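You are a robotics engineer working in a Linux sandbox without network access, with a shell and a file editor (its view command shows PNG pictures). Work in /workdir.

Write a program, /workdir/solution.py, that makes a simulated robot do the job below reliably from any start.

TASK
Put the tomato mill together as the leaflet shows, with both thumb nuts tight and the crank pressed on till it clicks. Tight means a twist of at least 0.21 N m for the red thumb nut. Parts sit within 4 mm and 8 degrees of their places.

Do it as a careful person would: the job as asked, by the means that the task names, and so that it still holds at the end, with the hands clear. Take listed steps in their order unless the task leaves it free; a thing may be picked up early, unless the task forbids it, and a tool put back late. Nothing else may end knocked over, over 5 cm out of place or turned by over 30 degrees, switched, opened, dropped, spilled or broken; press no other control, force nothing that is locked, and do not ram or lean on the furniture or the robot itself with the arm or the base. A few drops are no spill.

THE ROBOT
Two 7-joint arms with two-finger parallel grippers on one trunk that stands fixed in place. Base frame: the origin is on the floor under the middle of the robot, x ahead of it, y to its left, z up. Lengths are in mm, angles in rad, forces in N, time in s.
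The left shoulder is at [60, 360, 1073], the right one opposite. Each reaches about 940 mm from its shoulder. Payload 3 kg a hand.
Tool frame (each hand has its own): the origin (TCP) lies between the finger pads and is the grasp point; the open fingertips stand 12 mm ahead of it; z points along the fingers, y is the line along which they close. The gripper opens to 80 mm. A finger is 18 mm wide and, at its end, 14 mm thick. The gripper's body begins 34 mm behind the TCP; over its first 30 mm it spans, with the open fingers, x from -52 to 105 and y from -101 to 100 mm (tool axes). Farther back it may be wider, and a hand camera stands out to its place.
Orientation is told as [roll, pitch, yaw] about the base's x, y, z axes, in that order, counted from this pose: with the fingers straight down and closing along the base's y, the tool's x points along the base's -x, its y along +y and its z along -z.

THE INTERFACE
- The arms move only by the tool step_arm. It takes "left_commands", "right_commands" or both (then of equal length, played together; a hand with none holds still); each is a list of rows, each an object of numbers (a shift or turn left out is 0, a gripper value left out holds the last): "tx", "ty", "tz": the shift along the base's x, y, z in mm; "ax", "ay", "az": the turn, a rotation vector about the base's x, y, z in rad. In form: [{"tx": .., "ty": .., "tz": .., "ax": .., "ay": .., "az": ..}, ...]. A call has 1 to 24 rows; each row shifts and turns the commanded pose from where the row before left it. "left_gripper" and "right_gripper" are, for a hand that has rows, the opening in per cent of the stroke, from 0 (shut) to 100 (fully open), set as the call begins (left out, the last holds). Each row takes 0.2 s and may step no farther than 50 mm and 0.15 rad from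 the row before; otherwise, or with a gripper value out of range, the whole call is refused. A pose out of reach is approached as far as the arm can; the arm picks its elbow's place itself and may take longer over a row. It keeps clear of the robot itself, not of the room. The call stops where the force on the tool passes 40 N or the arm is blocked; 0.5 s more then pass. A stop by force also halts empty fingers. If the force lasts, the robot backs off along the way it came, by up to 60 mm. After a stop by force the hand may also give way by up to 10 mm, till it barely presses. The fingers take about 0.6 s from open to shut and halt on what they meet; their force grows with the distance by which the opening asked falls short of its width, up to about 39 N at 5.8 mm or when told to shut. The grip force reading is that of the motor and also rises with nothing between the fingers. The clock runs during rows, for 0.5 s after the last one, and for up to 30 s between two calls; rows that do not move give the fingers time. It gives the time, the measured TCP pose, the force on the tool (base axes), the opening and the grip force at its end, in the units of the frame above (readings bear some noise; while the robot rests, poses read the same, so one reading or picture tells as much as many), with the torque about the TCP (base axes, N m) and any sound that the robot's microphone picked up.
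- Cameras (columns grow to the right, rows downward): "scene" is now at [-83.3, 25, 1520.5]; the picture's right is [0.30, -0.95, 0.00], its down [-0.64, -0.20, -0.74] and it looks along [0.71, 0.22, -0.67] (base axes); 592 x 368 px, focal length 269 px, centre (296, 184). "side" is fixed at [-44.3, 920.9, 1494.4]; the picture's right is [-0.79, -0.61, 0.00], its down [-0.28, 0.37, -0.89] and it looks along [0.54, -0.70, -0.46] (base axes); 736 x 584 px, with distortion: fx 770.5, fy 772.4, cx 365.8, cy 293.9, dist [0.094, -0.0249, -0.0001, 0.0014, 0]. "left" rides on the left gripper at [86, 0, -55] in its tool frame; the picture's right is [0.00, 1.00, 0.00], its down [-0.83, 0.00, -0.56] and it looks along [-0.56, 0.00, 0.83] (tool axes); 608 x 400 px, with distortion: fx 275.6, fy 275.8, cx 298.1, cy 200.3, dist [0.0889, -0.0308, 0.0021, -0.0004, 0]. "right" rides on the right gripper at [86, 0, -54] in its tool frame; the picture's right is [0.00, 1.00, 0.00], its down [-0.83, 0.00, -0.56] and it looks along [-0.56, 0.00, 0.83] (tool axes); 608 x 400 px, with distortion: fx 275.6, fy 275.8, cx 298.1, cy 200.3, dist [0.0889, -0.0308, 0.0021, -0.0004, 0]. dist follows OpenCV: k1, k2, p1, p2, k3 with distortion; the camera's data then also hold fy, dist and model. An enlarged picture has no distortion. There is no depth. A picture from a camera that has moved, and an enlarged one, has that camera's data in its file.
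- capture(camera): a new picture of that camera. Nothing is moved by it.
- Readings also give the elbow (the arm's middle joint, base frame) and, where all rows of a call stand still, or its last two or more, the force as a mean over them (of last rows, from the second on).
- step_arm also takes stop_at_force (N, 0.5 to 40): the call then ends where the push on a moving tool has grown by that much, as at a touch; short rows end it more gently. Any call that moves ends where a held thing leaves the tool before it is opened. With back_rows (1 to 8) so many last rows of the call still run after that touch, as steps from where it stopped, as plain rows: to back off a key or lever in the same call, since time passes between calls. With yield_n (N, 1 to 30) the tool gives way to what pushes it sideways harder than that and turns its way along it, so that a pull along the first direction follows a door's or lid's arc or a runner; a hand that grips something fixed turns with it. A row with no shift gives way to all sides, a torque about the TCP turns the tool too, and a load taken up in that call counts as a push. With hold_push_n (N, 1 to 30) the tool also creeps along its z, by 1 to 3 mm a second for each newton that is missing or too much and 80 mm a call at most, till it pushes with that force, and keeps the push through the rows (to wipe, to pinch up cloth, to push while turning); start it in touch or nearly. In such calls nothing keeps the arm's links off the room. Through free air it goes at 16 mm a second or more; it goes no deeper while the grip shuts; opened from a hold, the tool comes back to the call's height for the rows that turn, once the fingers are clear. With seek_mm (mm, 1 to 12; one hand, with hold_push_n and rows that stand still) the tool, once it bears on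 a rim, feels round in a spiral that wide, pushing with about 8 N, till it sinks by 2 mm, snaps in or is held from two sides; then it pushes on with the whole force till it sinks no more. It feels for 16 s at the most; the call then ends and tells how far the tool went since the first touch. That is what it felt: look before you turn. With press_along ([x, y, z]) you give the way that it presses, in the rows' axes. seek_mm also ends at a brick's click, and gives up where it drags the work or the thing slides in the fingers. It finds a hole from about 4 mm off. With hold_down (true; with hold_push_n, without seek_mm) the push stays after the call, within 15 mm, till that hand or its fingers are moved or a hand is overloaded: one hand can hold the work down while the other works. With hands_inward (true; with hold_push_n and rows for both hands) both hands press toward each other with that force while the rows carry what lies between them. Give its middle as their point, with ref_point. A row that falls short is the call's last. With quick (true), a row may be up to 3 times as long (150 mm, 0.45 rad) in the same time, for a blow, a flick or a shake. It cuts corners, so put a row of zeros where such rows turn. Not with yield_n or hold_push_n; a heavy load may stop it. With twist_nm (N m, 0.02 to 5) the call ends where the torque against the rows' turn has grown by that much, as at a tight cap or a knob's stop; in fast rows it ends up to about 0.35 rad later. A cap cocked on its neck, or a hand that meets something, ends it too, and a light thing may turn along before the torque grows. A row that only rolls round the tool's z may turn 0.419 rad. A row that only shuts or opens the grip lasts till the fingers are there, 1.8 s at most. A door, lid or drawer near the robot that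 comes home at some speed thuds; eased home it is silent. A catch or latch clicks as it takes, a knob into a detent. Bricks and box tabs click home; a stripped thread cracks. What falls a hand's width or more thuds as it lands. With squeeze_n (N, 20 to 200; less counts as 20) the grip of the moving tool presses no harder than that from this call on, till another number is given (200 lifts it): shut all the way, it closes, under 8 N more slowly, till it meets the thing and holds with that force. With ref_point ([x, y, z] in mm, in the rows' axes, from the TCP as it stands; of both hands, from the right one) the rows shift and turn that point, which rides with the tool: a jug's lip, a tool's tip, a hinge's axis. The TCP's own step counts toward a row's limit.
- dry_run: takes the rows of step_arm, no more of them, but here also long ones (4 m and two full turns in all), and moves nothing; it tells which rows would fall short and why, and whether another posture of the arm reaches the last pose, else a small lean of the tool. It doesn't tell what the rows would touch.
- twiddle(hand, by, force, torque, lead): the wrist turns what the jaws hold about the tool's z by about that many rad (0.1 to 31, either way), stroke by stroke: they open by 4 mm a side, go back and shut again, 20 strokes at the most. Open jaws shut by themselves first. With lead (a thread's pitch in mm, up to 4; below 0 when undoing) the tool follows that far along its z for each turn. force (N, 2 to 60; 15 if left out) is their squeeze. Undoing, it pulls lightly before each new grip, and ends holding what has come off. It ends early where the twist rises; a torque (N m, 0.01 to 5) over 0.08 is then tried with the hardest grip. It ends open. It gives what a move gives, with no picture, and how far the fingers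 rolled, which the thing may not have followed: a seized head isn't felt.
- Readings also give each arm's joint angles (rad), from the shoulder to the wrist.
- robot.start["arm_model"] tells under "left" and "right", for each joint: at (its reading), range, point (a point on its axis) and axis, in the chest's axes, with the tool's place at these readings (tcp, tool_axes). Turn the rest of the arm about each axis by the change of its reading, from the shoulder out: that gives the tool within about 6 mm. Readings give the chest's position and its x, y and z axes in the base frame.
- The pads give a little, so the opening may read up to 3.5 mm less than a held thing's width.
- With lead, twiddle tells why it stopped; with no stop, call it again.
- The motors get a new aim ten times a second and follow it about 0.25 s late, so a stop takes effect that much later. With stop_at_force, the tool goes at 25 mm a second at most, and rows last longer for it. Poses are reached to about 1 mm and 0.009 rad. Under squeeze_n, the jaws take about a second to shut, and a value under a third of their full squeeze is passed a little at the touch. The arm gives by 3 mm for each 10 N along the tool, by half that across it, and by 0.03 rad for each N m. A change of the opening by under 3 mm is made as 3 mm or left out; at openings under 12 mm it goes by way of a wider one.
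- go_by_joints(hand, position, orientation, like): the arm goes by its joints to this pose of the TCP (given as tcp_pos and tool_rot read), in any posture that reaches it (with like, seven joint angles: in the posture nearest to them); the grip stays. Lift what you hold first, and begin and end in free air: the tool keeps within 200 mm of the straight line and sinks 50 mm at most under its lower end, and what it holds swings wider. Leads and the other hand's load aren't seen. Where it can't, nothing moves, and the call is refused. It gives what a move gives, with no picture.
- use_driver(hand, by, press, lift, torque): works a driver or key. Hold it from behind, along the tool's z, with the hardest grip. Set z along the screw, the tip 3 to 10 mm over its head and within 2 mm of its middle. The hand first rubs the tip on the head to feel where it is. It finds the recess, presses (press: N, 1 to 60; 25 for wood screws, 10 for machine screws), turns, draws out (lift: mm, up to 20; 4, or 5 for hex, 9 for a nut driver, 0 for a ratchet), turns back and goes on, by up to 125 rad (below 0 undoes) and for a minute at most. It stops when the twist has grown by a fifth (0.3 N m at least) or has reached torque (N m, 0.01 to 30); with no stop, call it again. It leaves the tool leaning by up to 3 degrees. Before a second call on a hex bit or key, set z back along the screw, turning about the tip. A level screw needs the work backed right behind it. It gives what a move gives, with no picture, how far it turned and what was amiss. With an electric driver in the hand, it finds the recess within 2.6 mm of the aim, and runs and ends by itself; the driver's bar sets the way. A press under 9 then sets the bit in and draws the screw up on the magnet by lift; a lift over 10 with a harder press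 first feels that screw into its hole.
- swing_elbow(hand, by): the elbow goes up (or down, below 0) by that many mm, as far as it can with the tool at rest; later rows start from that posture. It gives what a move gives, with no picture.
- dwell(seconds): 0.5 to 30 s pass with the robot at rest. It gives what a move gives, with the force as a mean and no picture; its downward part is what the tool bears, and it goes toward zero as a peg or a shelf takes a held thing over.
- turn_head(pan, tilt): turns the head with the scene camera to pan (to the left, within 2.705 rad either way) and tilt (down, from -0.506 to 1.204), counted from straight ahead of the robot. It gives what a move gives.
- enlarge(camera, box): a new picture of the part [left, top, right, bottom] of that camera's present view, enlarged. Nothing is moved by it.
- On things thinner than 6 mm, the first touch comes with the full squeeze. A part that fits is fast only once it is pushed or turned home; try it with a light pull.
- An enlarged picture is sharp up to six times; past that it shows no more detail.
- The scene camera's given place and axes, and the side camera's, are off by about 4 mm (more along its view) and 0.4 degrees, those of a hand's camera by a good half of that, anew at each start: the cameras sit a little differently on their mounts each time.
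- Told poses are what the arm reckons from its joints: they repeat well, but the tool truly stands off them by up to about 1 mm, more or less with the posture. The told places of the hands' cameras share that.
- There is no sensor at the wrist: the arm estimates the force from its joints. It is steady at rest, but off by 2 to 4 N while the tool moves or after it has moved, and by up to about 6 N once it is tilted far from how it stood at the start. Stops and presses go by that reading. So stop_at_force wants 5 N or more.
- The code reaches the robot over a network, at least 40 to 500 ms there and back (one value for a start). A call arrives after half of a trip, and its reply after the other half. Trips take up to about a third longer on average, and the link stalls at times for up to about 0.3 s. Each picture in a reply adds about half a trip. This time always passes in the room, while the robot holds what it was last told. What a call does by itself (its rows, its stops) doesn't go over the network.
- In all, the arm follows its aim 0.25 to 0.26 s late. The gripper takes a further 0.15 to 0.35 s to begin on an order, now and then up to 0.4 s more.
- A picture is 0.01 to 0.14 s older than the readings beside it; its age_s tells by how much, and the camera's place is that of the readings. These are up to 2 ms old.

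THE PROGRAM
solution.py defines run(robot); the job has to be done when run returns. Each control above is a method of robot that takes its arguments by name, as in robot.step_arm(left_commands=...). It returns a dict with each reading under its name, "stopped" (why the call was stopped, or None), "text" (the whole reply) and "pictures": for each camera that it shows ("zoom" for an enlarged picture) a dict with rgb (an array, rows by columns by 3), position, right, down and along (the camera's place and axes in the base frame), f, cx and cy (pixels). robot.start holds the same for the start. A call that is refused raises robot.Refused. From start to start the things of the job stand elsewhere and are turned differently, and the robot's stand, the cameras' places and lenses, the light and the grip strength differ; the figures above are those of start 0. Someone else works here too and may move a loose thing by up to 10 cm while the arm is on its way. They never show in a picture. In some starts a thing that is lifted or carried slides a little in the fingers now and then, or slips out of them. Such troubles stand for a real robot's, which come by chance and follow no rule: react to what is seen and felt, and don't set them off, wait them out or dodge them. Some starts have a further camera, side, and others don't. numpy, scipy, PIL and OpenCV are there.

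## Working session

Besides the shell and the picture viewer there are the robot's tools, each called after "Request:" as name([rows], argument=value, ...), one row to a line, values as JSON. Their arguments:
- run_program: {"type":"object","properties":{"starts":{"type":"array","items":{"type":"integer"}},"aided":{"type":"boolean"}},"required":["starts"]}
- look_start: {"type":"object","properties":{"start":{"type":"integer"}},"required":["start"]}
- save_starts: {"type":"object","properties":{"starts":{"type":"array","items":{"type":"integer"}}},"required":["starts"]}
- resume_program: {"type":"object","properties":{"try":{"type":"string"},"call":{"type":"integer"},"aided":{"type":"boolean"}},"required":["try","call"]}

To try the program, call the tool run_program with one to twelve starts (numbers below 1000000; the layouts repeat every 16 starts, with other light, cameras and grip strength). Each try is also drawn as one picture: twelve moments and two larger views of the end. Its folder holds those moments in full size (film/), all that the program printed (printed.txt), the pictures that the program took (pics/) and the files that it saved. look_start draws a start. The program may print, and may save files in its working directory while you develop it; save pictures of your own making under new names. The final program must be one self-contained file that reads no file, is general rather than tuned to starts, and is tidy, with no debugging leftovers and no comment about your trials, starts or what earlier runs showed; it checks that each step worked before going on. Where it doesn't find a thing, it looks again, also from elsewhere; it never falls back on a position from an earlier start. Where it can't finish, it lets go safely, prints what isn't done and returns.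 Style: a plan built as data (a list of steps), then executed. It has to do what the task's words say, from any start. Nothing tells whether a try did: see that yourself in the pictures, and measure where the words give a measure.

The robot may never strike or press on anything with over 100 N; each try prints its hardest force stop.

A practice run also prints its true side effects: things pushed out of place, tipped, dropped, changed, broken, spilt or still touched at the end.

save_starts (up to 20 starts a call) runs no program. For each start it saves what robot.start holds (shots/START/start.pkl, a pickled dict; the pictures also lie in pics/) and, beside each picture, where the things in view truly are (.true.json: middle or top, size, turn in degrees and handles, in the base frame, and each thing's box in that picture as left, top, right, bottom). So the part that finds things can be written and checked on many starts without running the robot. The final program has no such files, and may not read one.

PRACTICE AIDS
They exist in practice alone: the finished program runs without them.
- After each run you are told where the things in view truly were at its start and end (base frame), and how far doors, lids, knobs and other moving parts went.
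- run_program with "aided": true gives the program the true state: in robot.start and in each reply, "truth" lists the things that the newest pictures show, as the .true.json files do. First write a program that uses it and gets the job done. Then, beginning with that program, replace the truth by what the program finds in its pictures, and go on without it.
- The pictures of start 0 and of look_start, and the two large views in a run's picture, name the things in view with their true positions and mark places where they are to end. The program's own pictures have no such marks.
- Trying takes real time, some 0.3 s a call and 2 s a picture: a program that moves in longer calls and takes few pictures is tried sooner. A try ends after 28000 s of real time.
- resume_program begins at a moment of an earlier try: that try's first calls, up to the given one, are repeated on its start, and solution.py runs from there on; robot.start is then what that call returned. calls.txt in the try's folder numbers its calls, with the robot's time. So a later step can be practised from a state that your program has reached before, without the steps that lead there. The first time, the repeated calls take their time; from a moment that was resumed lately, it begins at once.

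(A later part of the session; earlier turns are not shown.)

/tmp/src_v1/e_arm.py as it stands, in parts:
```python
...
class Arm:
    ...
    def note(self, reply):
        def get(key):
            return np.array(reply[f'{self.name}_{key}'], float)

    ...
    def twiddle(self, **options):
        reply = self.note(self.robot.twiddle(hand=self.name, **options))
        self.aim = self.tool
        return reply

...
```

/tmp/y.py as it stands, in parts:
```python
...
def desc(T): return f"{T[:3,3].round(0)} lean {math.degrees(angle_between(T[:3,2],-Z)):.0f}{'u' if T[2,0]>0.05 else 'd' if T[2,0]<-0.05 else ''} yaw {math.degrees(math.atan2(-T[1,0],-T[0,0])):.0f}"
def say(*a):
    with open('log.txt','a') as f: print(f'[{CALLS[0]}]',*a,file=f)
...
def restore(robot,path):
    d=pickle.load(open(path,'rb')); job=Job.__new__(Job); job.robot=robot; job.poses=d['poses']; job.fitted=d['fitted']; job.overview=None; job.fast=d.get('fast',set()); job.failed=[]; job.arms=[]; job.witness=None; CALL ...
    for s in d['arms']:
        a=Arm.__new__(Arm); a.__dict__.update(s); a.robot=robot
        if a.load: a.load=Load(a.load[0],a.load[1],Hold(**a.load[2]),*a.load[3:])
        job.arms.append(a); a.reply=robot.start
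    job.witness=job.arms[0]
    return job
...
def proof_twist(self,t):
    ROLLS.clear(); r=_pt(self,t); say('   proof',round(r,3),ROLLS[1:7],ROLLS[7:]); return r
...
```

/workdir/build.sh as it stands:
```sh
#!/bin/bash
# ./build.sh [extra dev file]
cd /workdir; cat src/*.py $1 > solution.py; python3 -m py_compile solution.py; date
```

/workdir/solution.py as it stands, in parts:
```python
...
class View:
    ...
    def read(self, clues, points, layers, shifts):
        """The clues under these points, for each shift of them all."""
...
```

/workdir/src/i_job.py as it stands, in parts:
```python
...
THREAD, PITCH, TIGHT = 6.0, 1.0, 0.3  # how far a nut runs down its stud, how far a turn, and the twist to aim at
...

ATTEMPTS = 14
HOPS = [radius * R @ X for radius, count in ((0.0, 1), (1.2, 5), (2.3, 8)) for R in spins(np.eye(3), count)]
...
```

```bash
cd /workdir && cut -c1-220 runs/045_start335/log.txt; ls runs/045_start335 | tr '\n' ' '
```

```text
[878]   id 0.68 bowl [547.3   8.3 755.4] tilt 0.5 yaw 90.1
[897]   cal 5 [ 0.04 -0.01  0.01] [ 0.02  0.26 -0.01] bowl [547.7   9.1 753.9] tilt 0.3 yaw 90.0
[917]   cal 5 [0.01 0.04 0.02] [0.05 0.05 0.09] bowl [548.1  10.2 753.7] tilt 0.2 yaw 90.3
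[917] STEP crank
[967]   id 0.75 crank [ 544.5 -223.6  764. ] tilt 81.6 yaw 75.3
[967] MOVE crank right c7.0 ask 100 [ 529. -219.  770.] lean 18u yaw -15 -> relay t82 [ 521. -309.  771.] lean 18u yaw -30 5.6s
[973]    confirm 0.80 n1 d [0.42 0.01 0.12] r [ 0.07 -0.04  0.04]
[983]    * step_arm ['stop_at_force'] right [521.2, -308.6, 771.0] F [0.4, 1.1, 1.5] M [-0.06, 0.06, 0.02] gap 21.3 {'stopped': 'the force on the tool changed by as much as was asked; the commanded pose now lies on the '
[983]    release crank [-324.7   13.     9.4] tilt 81.7 yaw -29.5 F [0.4, 1.1, 1.5] gap 21.3
[992]   id 0.77 crank [ 534.  -316.2  765.2] tilt 82.0 yaw 60.0
[992] RELAY crank4 right [ 546. -250.  775.] lean 8 yaw 59 -> [ 558. -262.  774.] lean 8 yaw 30 opening 61.0 crank [ 515.  -313.2  764.8] tilt 82.0 yaw 30.5
[996]    confirm 0.76 n1 d [ 0.22  0.08 -0.25] r [ 0.34 -0.07 -0.  ]
[1004]   gap 44.5
[1008]    * step_arm ['stop_at_force'] right [558.2, -261.3, 774.9] F [-0.3, -0.2, 1.1] M [0.07, 0.07, -0.04] gap 44.5 {'stopped': 'the force on the tool changed by as much as was asked; the commanded pose now lies on th
[1008]    release crank [-320.1   33.4   10.5] tilt 82.6 yaw -59.3 F [-0.3, -0.2, 1.1] gap 44.5
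[1017]   id 0.77 crank [ 514.8 -312.8  764.3] tilt 82.2 yaw 31.6
[1017] STEP crank
[1023]   id 0.76 crank [ 514.5 -313.   765.2] tilt 82.3 yaw 31.7
[1023] MOVE crank right c6.6 ask 65 [ 551. -251.  769.] lean 17d yaw -59 -> relay t15 [ 529. -247.  790.] lean 50u yaw 0 1.2s
[1027]    confirm 0.80 n1 d [ 0.33 -0.19 -0.13] r [ 0.19  0.28 -0.18]
[1039]    release crank [-318.3    9.6    1.7] tilt 15.4 yaw 2.9 F [0.7, 0.5, 2.6] gap 23.6
[1041] STEP crank
[1048]   id 0.75 crank [ 538.5 -310.3  753.7] tilt 0.0 yaw 93.6
[1048] MOVE crank right c0.3 ask 0 [ 538. -310.  768.] lean 0 yaw 94 -> FIT [549.   8. 920.] lean 1 yaw 90 0.6s
[1055]   id 0.81 bowl [548.4  10.4 753.6] tilt 0.1 yaw 90.2
[1064]    mark 0.74 n1 d [-0.55  0.1   1.02] r [-0.04 -0.03 -0.  ]
[1064]    mark 0.76 n1 d [-1.01  0.11  0.86] r [-0.03  0.02  0.  ]
[1064]    mark 0.83 n1 d [-1.   -0.04  0.79] r [-0.    0.06  0.  ]
[1064]    TOP rotor [547.54  10.47 921.17] d [-0.94  0.11  0.67]
[1070]    confirm 0.79 n1 d [0.2  1.08 0.11] r [ 0.43 -0.03  0.05]
[1076]    * step_arm [] right [538.6, -309.0, 918.3] F [0.7, -1.1, -0.7] M [0.14, 0.18, -0.09] gap 0.0 {'stopped': 'the held thing left the tool; the commanded pose is now the measured one'}
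[1076] SETBACK Setback('the crank has slipped out')
[1084]   id 0.81 bowl [548.2  10.5 754. ] tilt 0.1 yaw 90.3
[1084] STEP crank
[1134]   id 0.77 crank [ 617.6 -365.2  764.8] tilt 82.5 yaw 174.8
[1134] MOVE crank right c4.6 ask 40 [ 558. -326.  770.] lean 43u yaw 85 -> relay t5 [ 518. -305.  789.] lean 35d yaw 150 1.4s
[1138]    confirm 0.80 n1 d [-0.55  0.06 -0.13] r [ 0.06 -0.21  0.07]
[1148]    * go_by_joints [] right [517.7, -304.8, 1000.6] F [1.4, -0.3, -1.2] M [0.16, 0.34, -0.05] gap 0.0 {'stopped': 'the held thing left the tool; the commanded pose is now the measured one', 'heard': 'thud', 'stoppe
[1148] SETBACK Setback('the crank has slipped out')
[1155]   id 0.81 bowl [548.1  10.6 753.6] tilt 0.1 yaw 90.3
[1155] STEP crank
[1205]   id 0.76 crank [ 535.8 -297.1  764.7] tilt 81.8 yaw -13.0
[1205] MOVE crank right c10.3 ask 65 [ 532. -313.  776.] lean 22d yaw 84 -> relay t15 [ 551. -249.  780.] lean 50u yaw -0 1.1s
[1209]    confirm 0.79 n1 d [-0.14  0.45 -0.05] r [0.04 0.   0.06]
[1213]    * step_arm ['stop_at_force'] right [530.5, -312.4, 778.3] F [-1.1, -1.4, 0.4] M [0.09, -0.02, -0.01] gap 29.6 {'stopped': 'the force on the tool changed by as much as was asked; the commanded pose now lies on t
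[1219]    release crank [-259.9    4.7    5.1] tilt 15.1 yaw 163.2 F [2.4, 2.2, 3.3] gap 20.5
[1221] STEP crank
[1228]   id 0.73 crank [ 543.3 -249.6  753.8] tilt 0.0 yaw -106.1
[1228] MOVE crank right c2.3 ask 0 [ 543. -250.  768.] lean 0 yaw 74 -> FIT [548.  10. 919.] lean 0 yaw 75 0.4s
[1235]   id 0.81 bowl [548.4  10.6 753.7] tilt 0.1 yaw 90.3
[1244]    mark 0.76 n1 d [-0.73 -0.08  0.66] r [-0.05 -0.   -0.  ]
[1244]    mark 0.80 n1 d [-1.44  0.07  0.83] r [-0.04  0.03  0.  ]
[1244]    mark 0.82 n1 d [-1.05  0.07  0.69] r [-0.01 -0.01  0.  ]
[1244]    TOP rotor [547.67  10.54 921.11] d [-1.    0.08  0.53]
[1250]    confirm 0.78 n1 d [-0.05  0.04  0.05] r [ 0.23 -0.23 -0.03]
[1263]    sight_load 0.71 n1 d [ 0.03  0.05 -0.82] r [-0.13 -0.75 -0.35]
[1263]    sight_load 0.69 n1 d [ 0.06  0.04 -0.88] r [-0.2  -0.83 -0.31]
[1265]    confirm 0.88 n1 d [-0.03  0.07  0.09] r [0.   0.   0.03]
[1271]    release crank [  0.8   0.1 153.7] tilt 0.2 yaw 165.2 F [-0.8, -0.7, 3.8] gap 21.7
[1272]    * step_arm ['hold_push_n'] right [549.1, 12.8, 919.7] F [-4.2, -3.5, 25.3] M [0.03, 0.21, -0.02] gap 21.7 {'stopped': None, 'heard': 'snap'}
[1282]   id 0.83 bowl [547.5   9.8 754.3] tilt 0.3 yaw 90.1
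[1282] STEP crank
[1288]   id 0.77 crank [546.2   7.5 906.1] tilt 3.3 yaw -105.9
[1288] FITTED crank [-2.3  2.   0.8] tilt 3.4 yaw 164.0
all.txt calls.txt cp_1017_crank.pkl cp_1017_crank4.pkl cp_1041_crank.pkl cp_1084_crank.pkl cp_1155_crank.pkl cp_1221_crank.pkl cp_1282_crank.pkl cp_917_crank.pkl dw.txt film film.png log.txt o0973_0_confirm.jpg o0996_1_confirm.jpg o1006_crank4.jpg o1027_2_confirm.jpg o1064_3_mark.jpg o1064_4_mark.jpg o1064_5_mark.jpg o1070_6_confirm.jpg o1138_7_confirm.jpg o1209_8_confirm.jpg o1244_10_mark.jpg o1244_11_mark.jpg o1244_9_mark.jpg o1250_12_confirm.jpg o1263_13_sight_load.jpg o1263_14_sight_load.jpg o1265_15_confirm.jpg pics printed.txt solution.py 
```

```bash
cd /workdir && sed -i 's/^ATTEMPTS = 14/ATTEMPTS = 20/' src/i_job.py && ./build.sh && cp solution.py /tmp/final_v2.py && md5sum solution.py && awk 'length>120' solution.py | wc -l && (python3 -m pyflakes solution.py 2>&1 | head) ; python3 -c "import ast;ast.parse(open('/workdir/solution.py').read())"; diff /tmp/final_v1.py solution.py
```

```text
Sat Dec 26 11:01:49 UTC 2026
0464f62bd5f56be40da6184f2b9f2b2d  solution.py
0
python3.13: No module named pyflakes
9c9
< from dataclasses import dataclass, replace
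---
> from dataclasses import dataclass, field, replace
1220c1220
<     """An upright stretch of a part that the pads can take, and the heights for the TCP on it, best first."""
---
>     """A stretch of a part that the pads can take, and the heights for the TCP on it, best first."""
1224,1225c1224,1230
<     x: float = 0.0
<     round: bool = True  # else the jaws can close only along the part's y
---
>     frame: np.ndarray = field(default_factory=pose)  # in the part's frame; the stretch lies along its z
>     round: bool = True  # else the jaws can close only along its y
> 
> 
> def by_its_ends(length, radius, x=0.0):
>     """The hold on the two end faces of a round part that lies on its side."""
>     return Hold(length, (-radius, radius), (0,), pose((x, 0, length / 2), swing(Y, Z)), False)
1231,1235c1236,1241
<     'spring': [Hold(17.0, (0, 34), (37, 28, 17))],
<     'bar': [Hold(25.6, (0, 8), (9,), x, False) for x in (0, -35, 35)],
<     'bush': [Hold(24.0, (5.5, 14.5), (18.5, 10, 1))],
<     'nut': [Hold(29.6, (4, 17), (15.5, 10.5, 3))],
<     'crank': [Hold(21.8, (0, 19), (14,), 0, False), Hold(25.0, (26, 42), (34,), 63)],
---
>     'spring': [Hold(17.0, (0, 34), (37, 28, 17)), by_its_ends(34.0, 8)],
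>     'bar': [Hold(25.6, (0, 8), (9,), pose(x * X), False) for x in (0, -35, 35)],
>     'bush': [Hold(24.0, (5.5, 14.5), (18.5, 10, 1)), by_its_ends(15.0, 6)],
>     'nut': [Hold(29.6, (4, 17), (15.5, 10.5, 3)), by_its_ends(17.0, 7)],
>     'crank': [Hold(21.8, (0, 19), (14,), round=False), Hold(25.0, (26, 42), (34,), pose(63 * X)),
>               Hold(21.8, (5, 19), (16,)), by_its_ends(20.0, 10), by_its_ends(45.0, 7, 63)],
1258,1259c1264
<     axis, found = T[:3, 2], []
<     level = unit(np.cross(Z if abs(axis[2]) < 0.998 else X, axis))
---
>     found = []
1261c1266,1269
<         first, count = (level, 24) if hold.round else (T[:3, 1], 2)
---
>         frame = T @ hold.frame
>         axis = frame[:3, 2]
>         level = unit(np.cross(Z if abs(axis[2]) < 0.998 else X, axis))
>         first, count = (level, 24) if hold.round else (frame[:3, 1], 2)
1267,1268c1275,1276
<                 cost = 2 * abs(lean) + 0.7 * angle_between(fingers, -Z) + abs(closing[2]) + order
<                 found += [(cost + 0.4 * rank, pose(apply(T, (hold.x, 0, height)), R), hold)
---
>                 cost = 2 * angle_between(fingers, -T[:3, 2]) + 0.7 * angle_between(fingers, -Z) + abs(closing[2])
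>                 found += [(cost + order + 0.4 * rank, pose(apply(frame, height * Z), R), hold)
1275c1283
<     line = apply(T, [(hold.x, 0, z) for z in np.arange(*hold.span, 0.5)])
---
>     line = apply(T @ hold.frame, np.outer(np.arange(*hold.span, 0.5), Z))
1379a1388
>     hold = HOLDS[kind][0]
1383c1392
<                          lambda load: askew(load) < step.askew + 0.01 and (load.hold.x == 0 or kind == 'bar'),
---
>                          lambda load: askew(load) < step.askew + 0.01 and (load.hold is hold or kind == 'bar'),
1387d1395
<     hold = HOLDS[kind][0]
1436c1444
< ATTEMPTS = 14
---
> ATTEMPTS = 20
1464c1472
<     T, hold = load.pose, load.hold
---
>     T, hold = load.pose @ load.hold.frame, load.hold
1466,1467c1474,1475
<     middle = apply(T, (hold.x, 0, np.clip(inverse(T)[2, 3], *hold.span)))
<     return replace(load, pose=nudged(T, np.r_[-middle[1] * Y, rotvec(swing(side, Y))], middle))
---
>     middle = apply(T, Z * np.clip(inverse(T)[2, 3], *hold.span))
>     return replace(load, pose=nudged(load.pose, np.r_[-middle[1] * Y, rotvec(swing(side, Y))], middle))
1637a1646
>         hold = HOLDS[kind_of(step.name)][0]
1639c1648
<                          lambda load: askew(load) < 0.01 and load.hold.x == 0, lambda arm, load: (0.0, None), [])
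---
>                          lambda load: askew(load) < 0.01 and load.hold is hold, lambda arm, load: (0.0, None), [])
```

Request:
run_program(starts=[336,337,338,339,340,341,342,343])

```text
start 336: the program ran to its end; ended at 2162 s after 1150 calls; force stops 0; side effects: none; picture: runs/046_start336/film.png
truly, at the start (base frame, mm): tomato mill bowl middle [692.0, -1.0, 829.0], turned -90.0 degrees; sieve disc middle [607.0, 222.0, 763.0], turned 97.0 degrees; mill rotor middle [853.0, 274.0, 796.0], turned 167.0 degrees; short spring middle [843.0, 355.0, 771.0], turned -109.0 degrees; cross bar middle [788.0, -301.0, 764.0], turned -90.0 degrees; bearing bush middle [675.0, 396.0, 761.0], turned -55.0 degrees; red thumb nut middle [667.0, -287.0, 762.0], turned -138.0 degrees; red thumb nut middle [683.0, -175.0, 762.0], turned -3.0 degrees; mill crank middle [599.0, -264.0, 767.0], turned 93.0 degrees; grey prep board middle [686.0, -2.0, 754.0], turned -90.0 degrees
truly, at the end (base frame, mm): tomato mill bowl middle [674.0, 2.0, 829.0], turned -100.0 degrees; sieve disc middle [703.0, -3.0, 825.0], turned -2.0 degrees; mill rotor middle [702.0, -4.0, 872.0], turned 153.0 degrees; short spring middle [703.0, -6.0, 871.0], turned 43.0 degrees; cross bar middle [703.0, -3.0, 891.0], turned -100.0 degrees; bearing bush middle [703.0, -5.0, 897.0], turned -78.0 degrees; red thumb nut middle [683.0, -112.0, 902.0], turned -41.0 degrees; red thumb nut middle [722.0, 105.0, 902.0], turned 92.0 degrees; mill crank middle [695.0, -38.0, 927.0], turned -102.0 degrees
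second nut: the second nut has slipped out
The mill is put together.

start 337: the program ran to its end; ended at 1380 s after 740 calls; force stops 0; side effects: none; picture: runs/046_start337/film.png
truly, at the start (base frame, mm): tomato mill bowl middle [651.0, -20.0, 829.0], turned -90.0 degrees; sieve disc middle [634.0, 233.0, 763.0], turned 113.0 degrees; mill rotor middle [749.0, 393.0, 800.0], turned 99.0 degrees; short spring middle [777.0, 149.0, 771.0], turned 3.0 degrees; cross bar middle [745.0, -320.0, 764.0], turned -90.0 degrees; bearing bush middle [530.0, 366.0, 761.0], turned -70.0 degrees; red thumb nut middle [575.0, -188.0, 762.0], turned -3.0 degrees; red thumb nut middle [697.0, -324.0, 762.0], turned -105.0 degrees; mill crank middle [502.0, -325.0, 767.0], turned -102.0 degrees; grey prep board middle [645.0, -20.0, 754.0], turned -90.0 degrees
truly, at the end (base frame, mm): tomato mill bowl middle [649.0, -20.0, 829.0], turned -90.0 degrees; sieve disc middle [678.0, -19.0, 825.0], turned 126.0 degrees; mill rotor middle [678.0, -21.0, 871.0], turned -90.0 degrees; short spring middle [678.0, -21.0, 871.0], turned 83.0 degrees; cross bar middle [678.0, -19.0, 891.0], turned -90.0 degrees; bearing bush middle [678.0, -20.0, 897.0], turned 23.0 degrees; red thumb nut middle [678.0, -130.0, 902.0], turned 6.0 degrees; red thumb nut middle [677.0, 90.0, 902.0], turned -13.0 degrees; mill crank middle [678.0, -54.0, 928.0], turned -91.0 degrees
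The mill is put together.

start 338: the program ran to its end; ended at 1604 s after 769 calls; force stops 0; side effects: none; picture: runs/046_start338/film.png
truly, at the start (base frame, mm): tomato mill bowl middle [601.0, -20.0, 829.0], turned -90.0 degrees; sieve disc middle [475.0, 354.0, 763.0], turned -58.0 degrees; mill rotor middle [770.0, 260.0, 790.0], turned 2.0 degrees; short spring middle [642.0, 131.0, 771.0], turned 5.0 degrees; cross bar middle [695.0, -320.0, 764.0], turned -90.0 degrees; bearing bush middle [722.0, 350.0, 761.0], turned 75.0 degrees; red thumb nut middle [547.0, -296.0, 762.0], turned -177.0 degrees; red thumb nut middle [564.0, -358.0, 762.0], turned -158.0 degrees; mill crank middle [428.0, -265.0, 759.0], turned -165.0 degrees; grey prep board middle [595.0, -20.0, 754.0], turned -90.0 degrees
truly, at the end (base frame, mm): tomato mill bowl middle [599.0, -18.0, 829.0], turned -92.0 degrees; sieve disc middle [628.0, -18.0, 825.0], turned 108.0 degrees; mill rotor middle [627.0, -20.0, 871.0], turned -89.0 degrees; short spring middle [627.0, -19.0, 872.0], turned 60.0 degrees; cross bar middle [628.0, -19.0, 891.0], turned -92.0 degrees; bearing bush middle [627.0, -20.0, 896.0], turned 20.0 degrees; red thumb nut middle [623.0, -129.0, 902.0], turned 30.0 degrees; red thumb nut middle [632.0, 91.0, 902.0], turned 60.0 degrees; mill crank middle [627.0, -54.0, 927.0], turned -89.0 degrees
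The mill is put together.

start 339: the program ran to its end; ended at 1488 s after 762 calls; force stops 0; side effects: none; picture: runs/046_start339/film.png
truly, at the start (base frame, mm): tomato mill bowl middle [501.0, 30.0, 829.0], turned -90.0 degrees; sieve disc middle [392.0, 287.0, 763.0], turned -122.0 degrees; mill rotor middle [679.0, 307.0, 793.0], turned -160.0 degrees; short spring middle [399.0, 407.0, 771.0], turned 75.0 degrees; cross bar middle [595.0, -270.0, 764.0], turned -90.0 degrees; bearing bush middle [650.0, 392.0, 761.0], turned -4.0 degrees; red thumb nut middle [422.0, -316.0, 762.0], turned -127.0 degrees; red thumb nut middle [541.0, -182.0, 762.0], turned -54.0 degrees; mill crank middle [532.0, -351.0, 767.0], turned 109.0 degrees; grey prep board middle [495.0, 30.0, 754.0], turned -90.0 degrees; leaflet middle [790.0, -213.0, 873.0], turned -90.0 degrees
truly, at the end (base frame, mm): tomato mill bowl middle [501.0, 30.0, 829.0], turned -92.0 degrees; sieve disc middle [530.0, 30.0, 825.0], turned -153.0 degrees; mill rotor middle [530.0, 28.0, 871.0], turned -92.0 degrees; short spring middle [530.0, 29.0, 872.0], turned 120.0 degrees; cross bar middle [530.0, 28.0, 891.0], turned -92.0 degrees; bearing bush middle [530.0, 28.0, 896.0], turned -6.0 degrees; red thumb nut middle [534.0, 138.0, 902.0], turned 146.0 degrees; red thumb nut middle [526.0, -81.0, 902.0], turned -178.0 degrees; mill crank middle [529.0, -6.0, 927.0], turned -92.0 degrees
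The mill is put together.

start 340: the program ran to its end; ended at 1609 s after 765 calls; force stops 0; side effects: none; picture: runs/046_start340/film.png
truly, at the start (base frame, mm): tomato mill bowl middle [701.0, 30.0, 829.0], turned -90.0 degrees; sieve disc middle [545.0, 299.0, 763.0], turned -160.0 degrees; mill rotor middle [815.0, 247.0, 800.0], turned 5.0 degrees; short spring middle [789.0, 422.0, 771.0], turned -143.0 degrees; cross bar middle [795.0, -270.0, 764.0], turned -90.0 degrees; bearing bush middle [822.0, 362.0, 761.0], turned 48.0 degrees; red thumb nut middle [578.0, -188.0, 762.0], turned 80.0 degrees; red thumb nut middle [518.0, -152.0, 755.0], turned -90.0 degrees; mill crank middle [573.0, -290.0, 767.0], turned -114.0 degrees; grey prep board middle [695.0, 30.0, 754.0], turned -90.0 degrees
truly, at the end (base frame, mm): tomato mill bowl middle [699.0, 31.0, 829.0], turned -90.0 degrees; sieve disc middle [728.0, 30.0, 825.0], turned -41.0 degrees; mill rotor middle [729.0, 28.0, 871.0], turned -91.0 degrees; short spring middle [729.0, 28.0, 871.0], turned -140.0 degrees; cross bar middle [728.0, 30.0, 891.0], turned -90.0 degrees; bearing bush middle [728.0, 29.0, 897.0], turned -68.0 degrees; red thumb nut middle [728.0, 140.0, 902.0], turned 73.0 degrees; red thumb nut middle [728.0, -80.0, 902.0], turned -51.0 degrees; mill crank middle [728.0, -5.0, 928.0], turned -91.0 degrees
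The mill is put together.

start 341: the program ran to its end; ended at 1436 s after 759 calls; force stops 0; side effects: none; picture: runs/046_start341/film.png
truly, at the start (base frame, mm): tomato mill bowl middle [584.0, -52.0, 824.0], turned 177.0 degrees; sieve disc middle [595.0, 255.0, 763.0], turned -90.0 degrees; mill rotor middle [672.0, 412.0, 800.0], turned 160.0 degrees; short spring middle [539.0, 377.0, 771.0], turned -14.0 degrees; cross bar middle [771.0, -295.0, 764.0], turned -90.0 degrees; bearing bush middle [783.0, 405.0, 761.0], turned 120.0 degrees; red thumb nut middle [529.0, -320.0, 762.0], turned -12.0 degrees; red thumb nut middle [604.0, -280.0, 762.0], turned -151.0 degrees; mill crank middle [613.0, -353.0, 767.0], turned 37.0 degrees
truly, at the end (base frame, mm): tomato mill bowl middle [582.0, -52.0, 824.0], turned 177.0 degrees; sieve disc middle [581.0, -80.0, 821.0], turned -100.0 degrees; mill rotor middle [575.0, -77.0, 867.0], turned 176.0 degrees; short spring middle [575.0, -77.0, 867.0], turned 27.0 degrees; cross bar middle [575.0, -77.0, 887.0], turned -3.0 degrees; bearing bush middle [574.0, -76.0, 892.0], turned 20.0 degrees; red thumb nut middle [466.0, -72.0, 889.0], turned -122.0 degrees; red thumb nut middle [685.0, -83.0, 906.0], turned 32.0 degrees; mill crank middle [537.0, -73.0, 920.0], turned 178.0 degrees
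The mill is put together.

start 342: the program ran to its end; ended at 1551 s after 845 calls; force stops 0; side effects: none; picture: runs/046_start342/film.png
truly, at the start (base frame, mm): tomato mill bowl middle [551.0, -20.0, 829.0], turned -90.0 degrees; sieve disc middle [441.0, 214.0, 763.0], turned -20.0 degrees; mill rotor middle [700.0, 329.0, 803.0], turned 42.0 degrees; short spring middle [696.0, 235.0, 771.0], turned 7.0 degrees; cross bar middle [645.0, -320.0, 764.0], turned -90.0 degrees; bearing bush middle [489.0, 322.0, 761.0], turned -22.0 degrees; red thumb nut middle [535.0, -194.0, 762.0], turned 167.0 degrees; red thumb nut middle [387.0, -203.0, 762.0], turned 10.0 degrees; mill crank middle [381.0, -267.0, 760.0], turned -134.0 degrees; leaflet middle [874.0, -256.0, 873.0], turned -94.0 degrees; grey prep board middle [545.0, -20.0, 754.0], turned -90.0 degrees
truly, at the end (base frame, mm): tomato mill bowl middle [551.0, -19.0, 829.0], turned -90.0 degrees; sieve disc middle [580.0, -18.0, 825.0], turned 71.0 degrees; mill rotor middle [580.0, -20.0, 871.0], turned -90.0 degrees; short spring middle [580.0, -18.0, 872.0], turned 105.0 degrees; cross bar middle [580.0, -20.0, 891.0], turned -90.0 degrees; bearing bush middle [580.0, -20.0, 896.0], turned 67.0 degrees; red thumb nut middle [581.0, 91.0, 902.0], turned -124.0 degrees; red thumb nut middle [579.0, -129.0, 902.0], turned 108.0 degrees; mill crank middle [579.0, -54.0, 927.0], turned -91.0 degrees
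crank: the crank has slipped out
The mill is put together.

start 343: the program ran to its end; ended at 1718 s after 943 calls; force stops 0; side effects: none; picture: runs/046_start343/film.png
truly, at the start (base frame, mm): tomato mill bowl middle [494.0, 10.0, 829.0], turned -91.0 degrees; sieve disc middle [372.0, 248.0, 763.0], turned 25.0 degrees; mill rotor middle [676.0, 237.0, 793.0], turned 110.0 degrees; short spring middle [394.0, 356.0, 771.0], turned 10.0 degrees; cross bar middle [584.0, -291.0, 764.0], turned -91.0 degrees; bearing bush middle [615.0, 339.0, 761.0], turned 162.0 degrees; red thumb nut middle [498.0, -154.0, 762.0], turned -119.0 degrees; red thumb nut middle [523.0, -239.0, 762.0], turned -178.0 degrees; mill crank middle [438.0, -322.0, 767.0], turned -151.0 degrees; leaflet middle [806.0, -210.0, 873.0], turned -91.0 degrees; grey prep board middle [488.0, 10.0, 754.0], turned -91.0 degrees
truly, at the end (base frame, mm): tomato mill bowl middle [492.0, 12.0, 829.0], turned -92.0 degrees; sieve disc middle [521.0, 11.0, 825.0], turned -73.0 degrees; mill rotor middle [521.0, 9.0, 871.0], turned -91.0 degrees; short spring middle [522.0, 10.0, 872.0], turned -95.0 degrees; cross bar middle [521.0, 10.0, 891.0], turned -92.0 degrees; bearing bush middle [522.0, 9.0, 897.0], turned 155.0 degrees; red thumb nut middle [517.0, -99.0, 902.0], turned 149.0 degrees; red thumb nut middle [525.0, 121.0, 902.0], turned 77.0 degrees; mill crank middle [522.0, -25.0, 927.0], turned -90.0 degrees
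spring: the spring has slipped out
The mill is put together.
```

View /workdir/runs/046_start336/film.png

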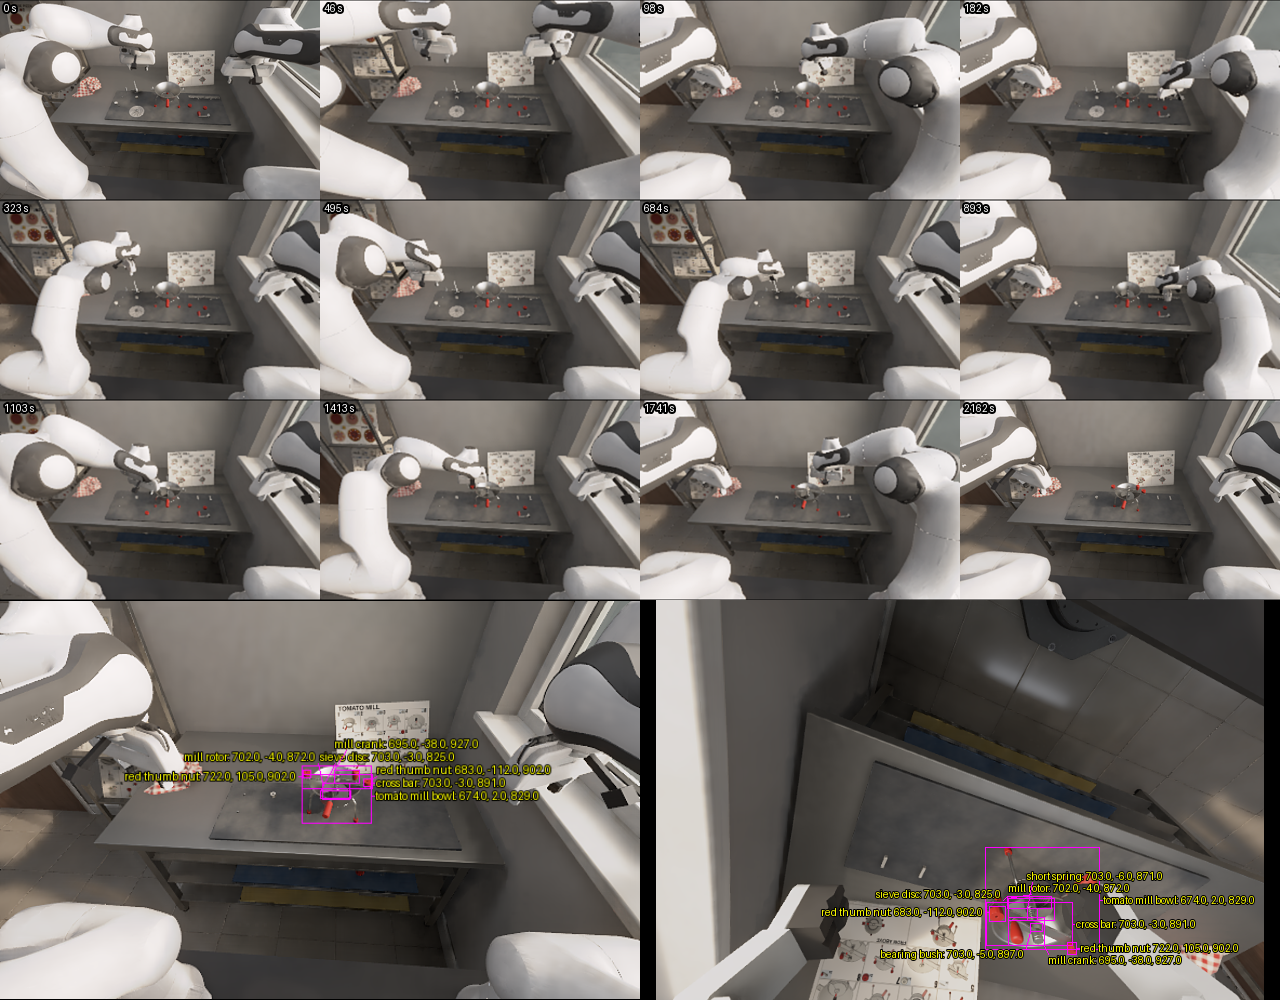

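```bash
cd /workdir && grep twiddle runs/046_start336/calls.txt | tr '\n' ';'; echo; grep twiddle runs/046_start337/calls.txt | tr '\n' ';'; echo; awk '$1>=560 {printf "%s:%s ", $1, substr($4,1,4)}' runs/046_start336/calls.txt | sed 's/[0-9]*:dwel //g' | fold -w 220
```

```text
748 1238.7 s twiddle;749 1303.8 s twiddle;750 1342.0 s twiddle;776 1393.2 s twiddle;802 1445.7 s twiddle;999 1818.5 s twiddle;1000 1883.7 s twiddle;1001 1920.3 s twiddle;
532 823.3 s twiddle;533 887.6 s twiddle;534 914.0 s twiddle;614 1088.8 s twiddle;615 1152.6 s twiddle;616 1188.5 s twiddle;
561:enla 562:step 563:step 564:go_b 565:step 567:enla 568:step 569:step 570:step 571:step 572:step 573:go_b 574:step 576:enla 578:enla 579:step 580:step 581:step 582:step 583:step 584:step 585:step 586:step 587:step 588:
step 589:step 590:go_b 591:step 593:enla 594:go_b 596:enla 597:go_b 598:go_b 599:step 601:enla 602:go_b 604:enla 605:step 606:go_b 608:enla 609:go_b 611:enla 612:go_b 614:enla 616:enla 617:go_b 619:enla 621:enla 622:go_b
 624:enla 626:enla 627:step 628:step 629:go_b 630:step 632:enla 633:step 634:step 635:step 636:step 637:step 638:step 639:step 640:step 641:step 642:go_b 643:step 645:enla 647:enla 648:step 649:step 650:step 651:step 652
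:step 653:step 654:step 655:step 656:step 657:step 658:step 659:step 660:step 661:go_b 662:step 664:enla 665:go_b 667:enla 668:go_b 669:go_b 670:step 672:enla 673:step 674:go_b 676:enla 677:step 678:step 679:step 681:enl
a 682:step 683:step 684:step 685:step 686:step 687:step 688:step 689:step 690:step 691:go_b 692:step 693:step 694:step 695:step 696:step 697:go_b 698:go_b 699:step 701:enla 702:go_b 704:enla 705:step 706:go_b 708:enla 70
9:go_b 711:enla 712:go_b 713:step 715:enla 716:go_b 718:enla 719:go_b 721:enla 722:step 723:step 724:go_b 725:step 727:enla 728:step 729:step 730:step 731:step 732:step 733:step 734:step 735:step 736:step 737:go_b 739:en
la 741:enla 742:step 743:step 744:step 745:step 746:step 747:step 748:twid 749:twid 750:twid 751:step 752:step 753:step 754:step 755:step 756:step 757:step 758:step 759:step 760:step 761:step 762:step 763:step 764:step 7
65:step 766:step 767:step 768:step 769:step 770:step 771:step 772:step 773:step 774:step 775:step 776:twid 777:step 778:step 779:step 780:step 781:step 782:step 783:step 784:step 785:step 786:step 787:step 788:step 789:s
tep 790:step 791:step 792:step 793:step 794:step 795:step 796:step 797:step 798:step 799:step 800:step 801:step 802:twid 803:step 804:step 805:step 806:step 807:step 808:step 809:step 810:step 811:step 812:step 813:step 
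814:step 815:step 816:step 817:step 818:step 819:step 820:go_b 821:step 823:enla 824:go_b 826:enla 827:go_b 829:enla 830:go_b 832:enla 833:go_b 834:go_b 835:step 836:step 838:enla 839:go_b 841:enla 842:step 843:go_b 845:
enla 846:go_b 848:enla 849:go_b 851:enla 852:go_b 854:enla 855:go_b 857:enla 858:step 859:step 860:go_b 861:step 863:enla 864:step 865:step 866:step 867:step 868:step 869:step 870:step 871:step 872:step 873:go_b 874:go_b
 875:step 877:enla 878:go_b 880:enla 881:go_b 883:enla 885:enla 887:enla 889:enla 891:enla 893:enla 895:enla 897:enla 899:enla 901:enla 902:go_b 904:enla 906:enla 908:enla 910:enla 912:enla 914:enla 916:enla 918:enla 920
:enla 922:enla 923:go_b 924:go_b 925:step 927:enla 928:go_b 930:enla 931:step 932:step 933:go_b 934:step 936:enla 937:step 938:step 939:step 940:step 941:step 942:step 943:step 944:go_b 945:step 946:step 947:step 948:ste
p 949:go_b 950:step 952:enla 953:go_b 955:enla 956:step 957:go_b 959:enla 960:go_b 962:enla 963:go_b 965:enla 966:go_b 968:enla 969:go_b 971:enla 972:step 973:step 974:go_b 975:step 977:enla 978:step 979:step 980:step 98
1:step 982:step 983:step 984:step 985:step 986:step 987:go_b 988:step 990:enla 992:enla 993:step 994:step 995:step 996:step 997:step 998:step 999:twid 1000:twid 1001:twid 1002:step 1003:step 1004:step 1005:step 1006:step
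 1007:step 1008:step 1009:step 1010:step 1011:step 1012:step 1013:step 1014:step 1015:step 1016:step 1017:step 1018:step 1019:step 1020:step 1021:step 1022:step 1023:step 1024:step 1025:step 1026:go_b 1027:step 1029:enla
 1030:go_b 1032:enla 1033:go_b 1035:enla 1036:go_b 1038:enla 1039:go_b 1040:step 1042:enla 1043:go_b 1045:enla 1046:step 1047:go_b 1049:enla 1050:step 1051:step 1052:step 1053:step 1054:step 1055:step 1056:step 1057:step
 1058:step 1059:go_b 1060:step 1062:enla 1063:go_b 1065:enla 1066:step 1067:go_b 1069:enla 1070:step 1071:step 1072:step 1073:step 1074:step 1075:step 1076:step 1077:step 1078:step 1079:go_b 1080:step 1081:step 1082:step
 1083:step 1084:go_b 1085:step 1087:enla 1088:go_b 1090:enla 1091:step 1092:go_b 1094:enla 1095:go_b 1097:enla 1098:go_b 1100:enla 1101:go_b 1103:enla 1104:go_b 1106:enla 1107:step 1108:step 1109:go_b 1110:step 1112:enla
 1113:step 1114:step 1115:step 1116:step 1117:step 1118:step 1119:step 1120:step 1121:step 1122:go_b 1123:step 1125:enla 1127:enla 1128:step 1129:step 1130:step 1131:step 1132:step 1133:step 1134:step 1135:step 1136:step
 1137:go_b 1138:step 1140:enla 1141:go_b 1143:enla 1144:go_b 1146:enla 1147:go_b 1149:enla 1150:go_b 
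```

```bash
cd /workdir && ls runs/040_start208/cp_*first* && cat > /tmp/x.py <<'E'
def _run(robot):
    r=robot.dwell(seconds=0.5); job=restore(robot,sorted(glob.glob('/workdir/runs/040_start208/cp_*first_nut.pkl'))[0])
    for a in job.arms: a.note(r); a.aim=a.tool
    arm=job.arms[0]
    def truth():
        t=robot.capture(camera='scene').get('truth',[])
        say('  truth',[(x['name'][-4:],x.get('middle'),x.get('turn',x.get('turned'))) for x in t if 'bowl' in x['name'] or 'nut' in x['name']])
    say(robot._r.start.get('text','')[:1500]); say(desc(arm.tool),arm.gap,arm.joints); truth()
    for k in range(3):
        v=arm.proof_twist(TIGHT); truth(); say('  tool',desc(arm.tool),arm.reply['left_wrist_torque'],arm.reply['left_force'])
        if v>TIGHT-0.05: break
        arm.twiddle(by=20.0,lead=PITCH,torque=TIGHT); truth()
import glob
E
cat dev/x_log.py /tmp/x.py > /tmp/y.py; ./build.sh /tmp/y.py; grep -h "proof" runs/040_*/log.txt runs/035_*/log.txt | cut -c1-170
```

```text
runs/040_start208/cp_677_first_nut.pkl
runs/040_start208/cp_703_first_nut.pkl
runs/040_start208/cp_789_first_nut.pkl
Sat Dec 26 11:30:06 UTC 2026
[780]    proof 0.304 [-0.11, -0.14, -0.09, 0.06, -0.01, -0.03] [0.12, 0.12, 0.07, 0.02, -0.09, 0.1, 0.08, -0.02, 0.08, 0.02, 0.18, 0.39, 0.41]
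[948]    proof 0.045 [0.07, 0.05, 0.04, 0.01, -0.0, 0.03] [0.2, 0.12, 0.13, 0.04, 0.11, 0.09, 0.13, 0.14, 0.17, 0.12, 0.2, 0.2, 0.22, 0.12, -0.15, 0.12]
[970]    proof 0.329 [0.06, 0.07, 0.04, -0.03, -0.07, -0.05] [0.1, 0.08, -0.19, 0.1, -0.09, 0.35, 0.01, 0.41, 0.26, 0.45, 0.21]
[551]    proof 0.32 [0.13, 0.09, 0.07, 0.0, 0.01, -0.08] [0.22, 0.18, 0.03, 0.22, 0.2, 0.17, 0.26, 0.28, 0.33, 0.33, 0.3, 0.47]
[639]    proof 0.361 [0.03, 0.05, -0.05, -0.02, 0.08, 0.14] [0.38, 0.24, 0.21, 0.03, 0.14, 0.18, -0.05, 0.2, 0.48, 0.46, 0.46]
[565]    proof 0.158 [-0.08, -0.03, -0.04, -0.15, -0.09, -0.03] [-0.12, 0.23, 0.03, 0.05, 0.18, 0.04, 0.15, -0.01, 0.07, 0.18, 0.13, 0.16, 0.06, 0.28, 0.06, -0.05]
[580]    proof 0.382 [-0.18, -0.15, -0.24, -0.05, 0.05, -0.07] [0.04, 0.04, 0.23, 0.37, 0.46]
[668]    proof 0.332 [-0.1, -0.16, -0.15, -0.16, -0.09, -0.06] [0.23, 0.07, -0.08, -0.04, 0.02, 0.11, 0.1, 0.2, 0.28, 0.26]
[562]    proof 0.159 [0.06, 0.09, 0.16, 0.12, 0.04, -0.02] [0.12, 0.19, 0.09, 0.16, 0.16, 0.3, 0.24, 0.27, 0.4, 0.31, 0.39, 0.37, 0.29, 0.28, 0.2, 0.17]
[588]    proof 0.199 [0.11, 0.0, 0.06, 0.11, 0.02, -0.1] [0.08, 0.12, -0.07, 0.04, 0.02, 0.25, 0.29, 0.24, 0.3, 0.27, 0.32, 0.11, 0.24, 0.24, 0.18, 0.27]
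[609]    proof 0.302 [0.04, -0.04, 0.06, -0.02, -0.07, 0.02] [0.06, 0.1, 0.06, -0.04, 0.05, 0.21, 0.08, 0.23, 0.34, 0.42, 0.23]
[694]    proof 0.332 [-0.09, -0.04, -0.05, 0.03, 0.04, 0.02] [0.08, 0.13, -0.0, -0.05, 0.05, 0.15, 0.23, 0.17, 0.36, 0.27, 0.28, 0.35]
[548]    proof 0.33 [0.15, 0.13, 0.16, 0.19, 0.11, 0.16] [0.38, 0.34, 0.22, 0.27, 0.35, 0.37, 0.35, 0.35, 0.44, 0.49, 0.43, 0.42, 0.39, 0.52, 0.59]
[661]    proof 0.406 [-0.16, -0.03, -0.1, -0.07, -0.09, 0.08] [0.01, -0.08, -0.01, -0.16, 0.0, -0.09, 0.05, 0.1, 0.18, 0.42, 0.22, 0.56]
[528]    proof 0.333 [0.01, 0.02, 0.09, 0.08, 0.11, -0.03] [0.04, 0.19, 0.03, -0.01, 0.37, 0.38, 0.37, 0.4]
[611]    proof 0.315 [-0.05, -0.04, 0.09, 0.01, 0.15, 0.02] [0.28, 0.2, 0.26, 0.07, 0.39, 0.16, 0.36, 0.47]
[557]    proof 0.318 [-0.29, -0.26, -0.16, -0.1, -0.07, 0.03] [0.01, 0.02, 0.02, -0.14, -0.02, 0.29, 0.19, 0.16, 0.06]
[645]    proof 0.364 [-0.19, -0.17, -0.28, -0.21, -0.15, -0.21] [-0.19, -0.19, -0.0, -0.14, -0.02, -0.28, 0.13, 0.23, 0.14, 0.16]
[547]    proof 0.338 [-0.08, -0.06, -0.02, -0.07, 0.0, -0.1] [-0.02, -0.08, -0.22, -0.05, -0.03, 0.03, -0.06, 0.27, 0.18, 0.32, 0.37]
[632]    proof 0.301 [0.05, 0.13, 0.12, 0.1, -0.01, -0.08] [-0.22, -0.05, 0.09, 0.05, 0.07, 0.17, 0.23, 0.11, 0.28, 0.44, 0.58]
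[595]    proof 0.286 [-0.13, -0.15, -0.11, -0.12, -0.24, -0.15] [-0.1, -0.06, -0.26, -0.14, -0.01, -0.0, 0.08, -0.02, 0.08, 0.09, 0.13, 0.16, 0.07, 0.17, 0.16, 0.14]
[800]    proof 0.324 [0.11, 0.05, 0.08, 0.05, 0.08, 0.03] [0.16, 0.13, 0.18, -0.08, -0.02, 0.17, 0.0, 0.34, 0.17, 0.38, 0.15, 0.07, 0.41, 0.41, 0.4, 0.35]
[604]    proof 0.346 [-0.02, 0.1, 0.0, -0.2, -0.16, -0.21] [-0.01, 0.06, 0.11, -0.17, -0.12, 0.12, -0.01, 0.04, 0.11, 0.16, 0.15, 0.32, 0.42]
[698]    proof 0.326 [-0.1, -0.15, -0.22, -0.18, -0.23, -0.22] [-0.03, 0.05, -0.01, -0.07, -0.16, 0.33, 0.23, 0.18]
[831]    proof 0.302 [-0.02, -0.04, -0.09, -0.07, -0.05, -0.05] [0.03, -0.01, 0.0, 0.08, 0.21, 0.28, 0.3, 0.2]
[1013]    proof 0.316 [-0.05, -0.01, -0.0, -0.07, -0.11, -0.15] [0.02, 0.0, 0.01, -0.05, 0.16, 0.1, 0.18, 0.29, 0.31, 0.22]
[593]    proof 0.331 [0.04, -0.0, 0.06, 0.05, 0.05, 0.0] [0.03, 0.21, 0.11, -0.04, 0.14, 0.15, 0.37, 0.38, 0.33, 0.17, 0.32, 0.39, 0.41, 0.34]
[690]    proof 0.349 [0.0, -0.05, -0.08, -0.06, -0.06, -0.08] [0.01, 0.11, -0.01, -0.17, 0.13, -0.04, 0.05, 0.08, 0.15, 0.29, 0.39, 0.34]
[603]    proof 0.319 [-0.18, -0.14, -0.35, -0.17, -0.15, -0.29] [-0.27, -0.19, -0.13, -0.22, 0.02, 0.29, -0.02, 0.04, 0.11]
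[702]    proof 0.32 [-0.15, -0.03, -0.01, -0.14, -0.1, 0.03] [-0.02, -0.0, -0.0, -0.23, -0.18, 0.14, 0.04, 0.1, 0.2, 0.24, 0.21, 0.17, 0.4]
[858]    proof 0.36 [0.04, 0.05, -0.01, 0.15, -0.05, 0.08] [0.11, 0.17, 0.14, 0.24, 0.5, 0.42, 0.46]
[951]    proof 0.302 [0.05, 0.05, 0.07, 0.2, 0.04, 0.05] [0.26, 0.27, 0.27, 0.13, 0.3, 0.29, 0.3, 0.3, 0.31, 0.36, 0.45, 0.27, 0.43]
[748]    proof 0.314 [0.06, -0.04, 0.01, 0.27, 0.18, -0.01] [0.15, 0.27, 0.38, 0.14, 0.33, 0.14, 0.2, 0.38, 0.47, 0.37, 0.26, 0.47]
[837]    proof 0.309 [0.14, 0.15, 0.07, 0.13, 0.0, 0.15] [0.2, 0.23, 0.1, 0.04, 0.43, 0.61, 0.58]
```

Request:
resume_program(try="046_start336", call=750, aided=true)

```text
start 336: the program ran to its end; ended at 1426 s after 50 calls; force stops 0; side effects: none; picture: runs/047_start336/film.png
truly, at the start (base frame, mm): tomato mill bowl middle [692.0, -1.0, 829.0], turned -90.0 degrees; sieve disc middle [607.0, 222.0, 763.0], turned 97.0 degrees; mill rotor middle [853.0, 274.0, 796.0], turned 167.0 degrees; short spring middle [843.0, 355.0, 771.0], turned -109.0 degrees; cross bar middle [788.0, -301.0, 764.0], turned -90.0 degrees; bearing bush middle [675.0, 396.0, 761.0], turned -55.0 degrees; red thumb nut middle [667.0, -287.0, 762.0], turned -138.0 degrees; red thumb nut middle [683.0, -175.0, 762.0], turned -3.0 degrees; mill crank middle [599.0, -264.0, 767.0], turned 93.0 degrees; grey prep board middle [686.0, -2.0, 754.0], turned -90.0 degrees
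truly, at the end (base frame, mm): tomato mill bowl middle [691.0, 1.0, 829.0], turned -91.0 degrees; sieve disc middle [720.0, 1.0, 825.0], turned 8.0 degrees; mill rotor middle [719.0, 1.0, 871.0], turned 165.0 degrees; short spring middle [720.0, 0.0, 871.0], turned 52.0 degrees; cross bar middle [720.0, 0.0, 891.0], turned -91.0 degrees; bearing bush middle [720.0, 0.0, 896.0], turned -82.0 degrees; red thumb nut middle [667.0, -287.0, 762.0], turned -138.0 degrees; red thumb nut middle [721.0, 110.0, 902.0], turned 105.0 degrees; mill crank middle [599.0, -264.0, 767.0], turned 93.0 degrees; grey prep board middle [686.0, -2.0, 754.0], turned -90.0 degrees
end cpu 1 MB 91
```

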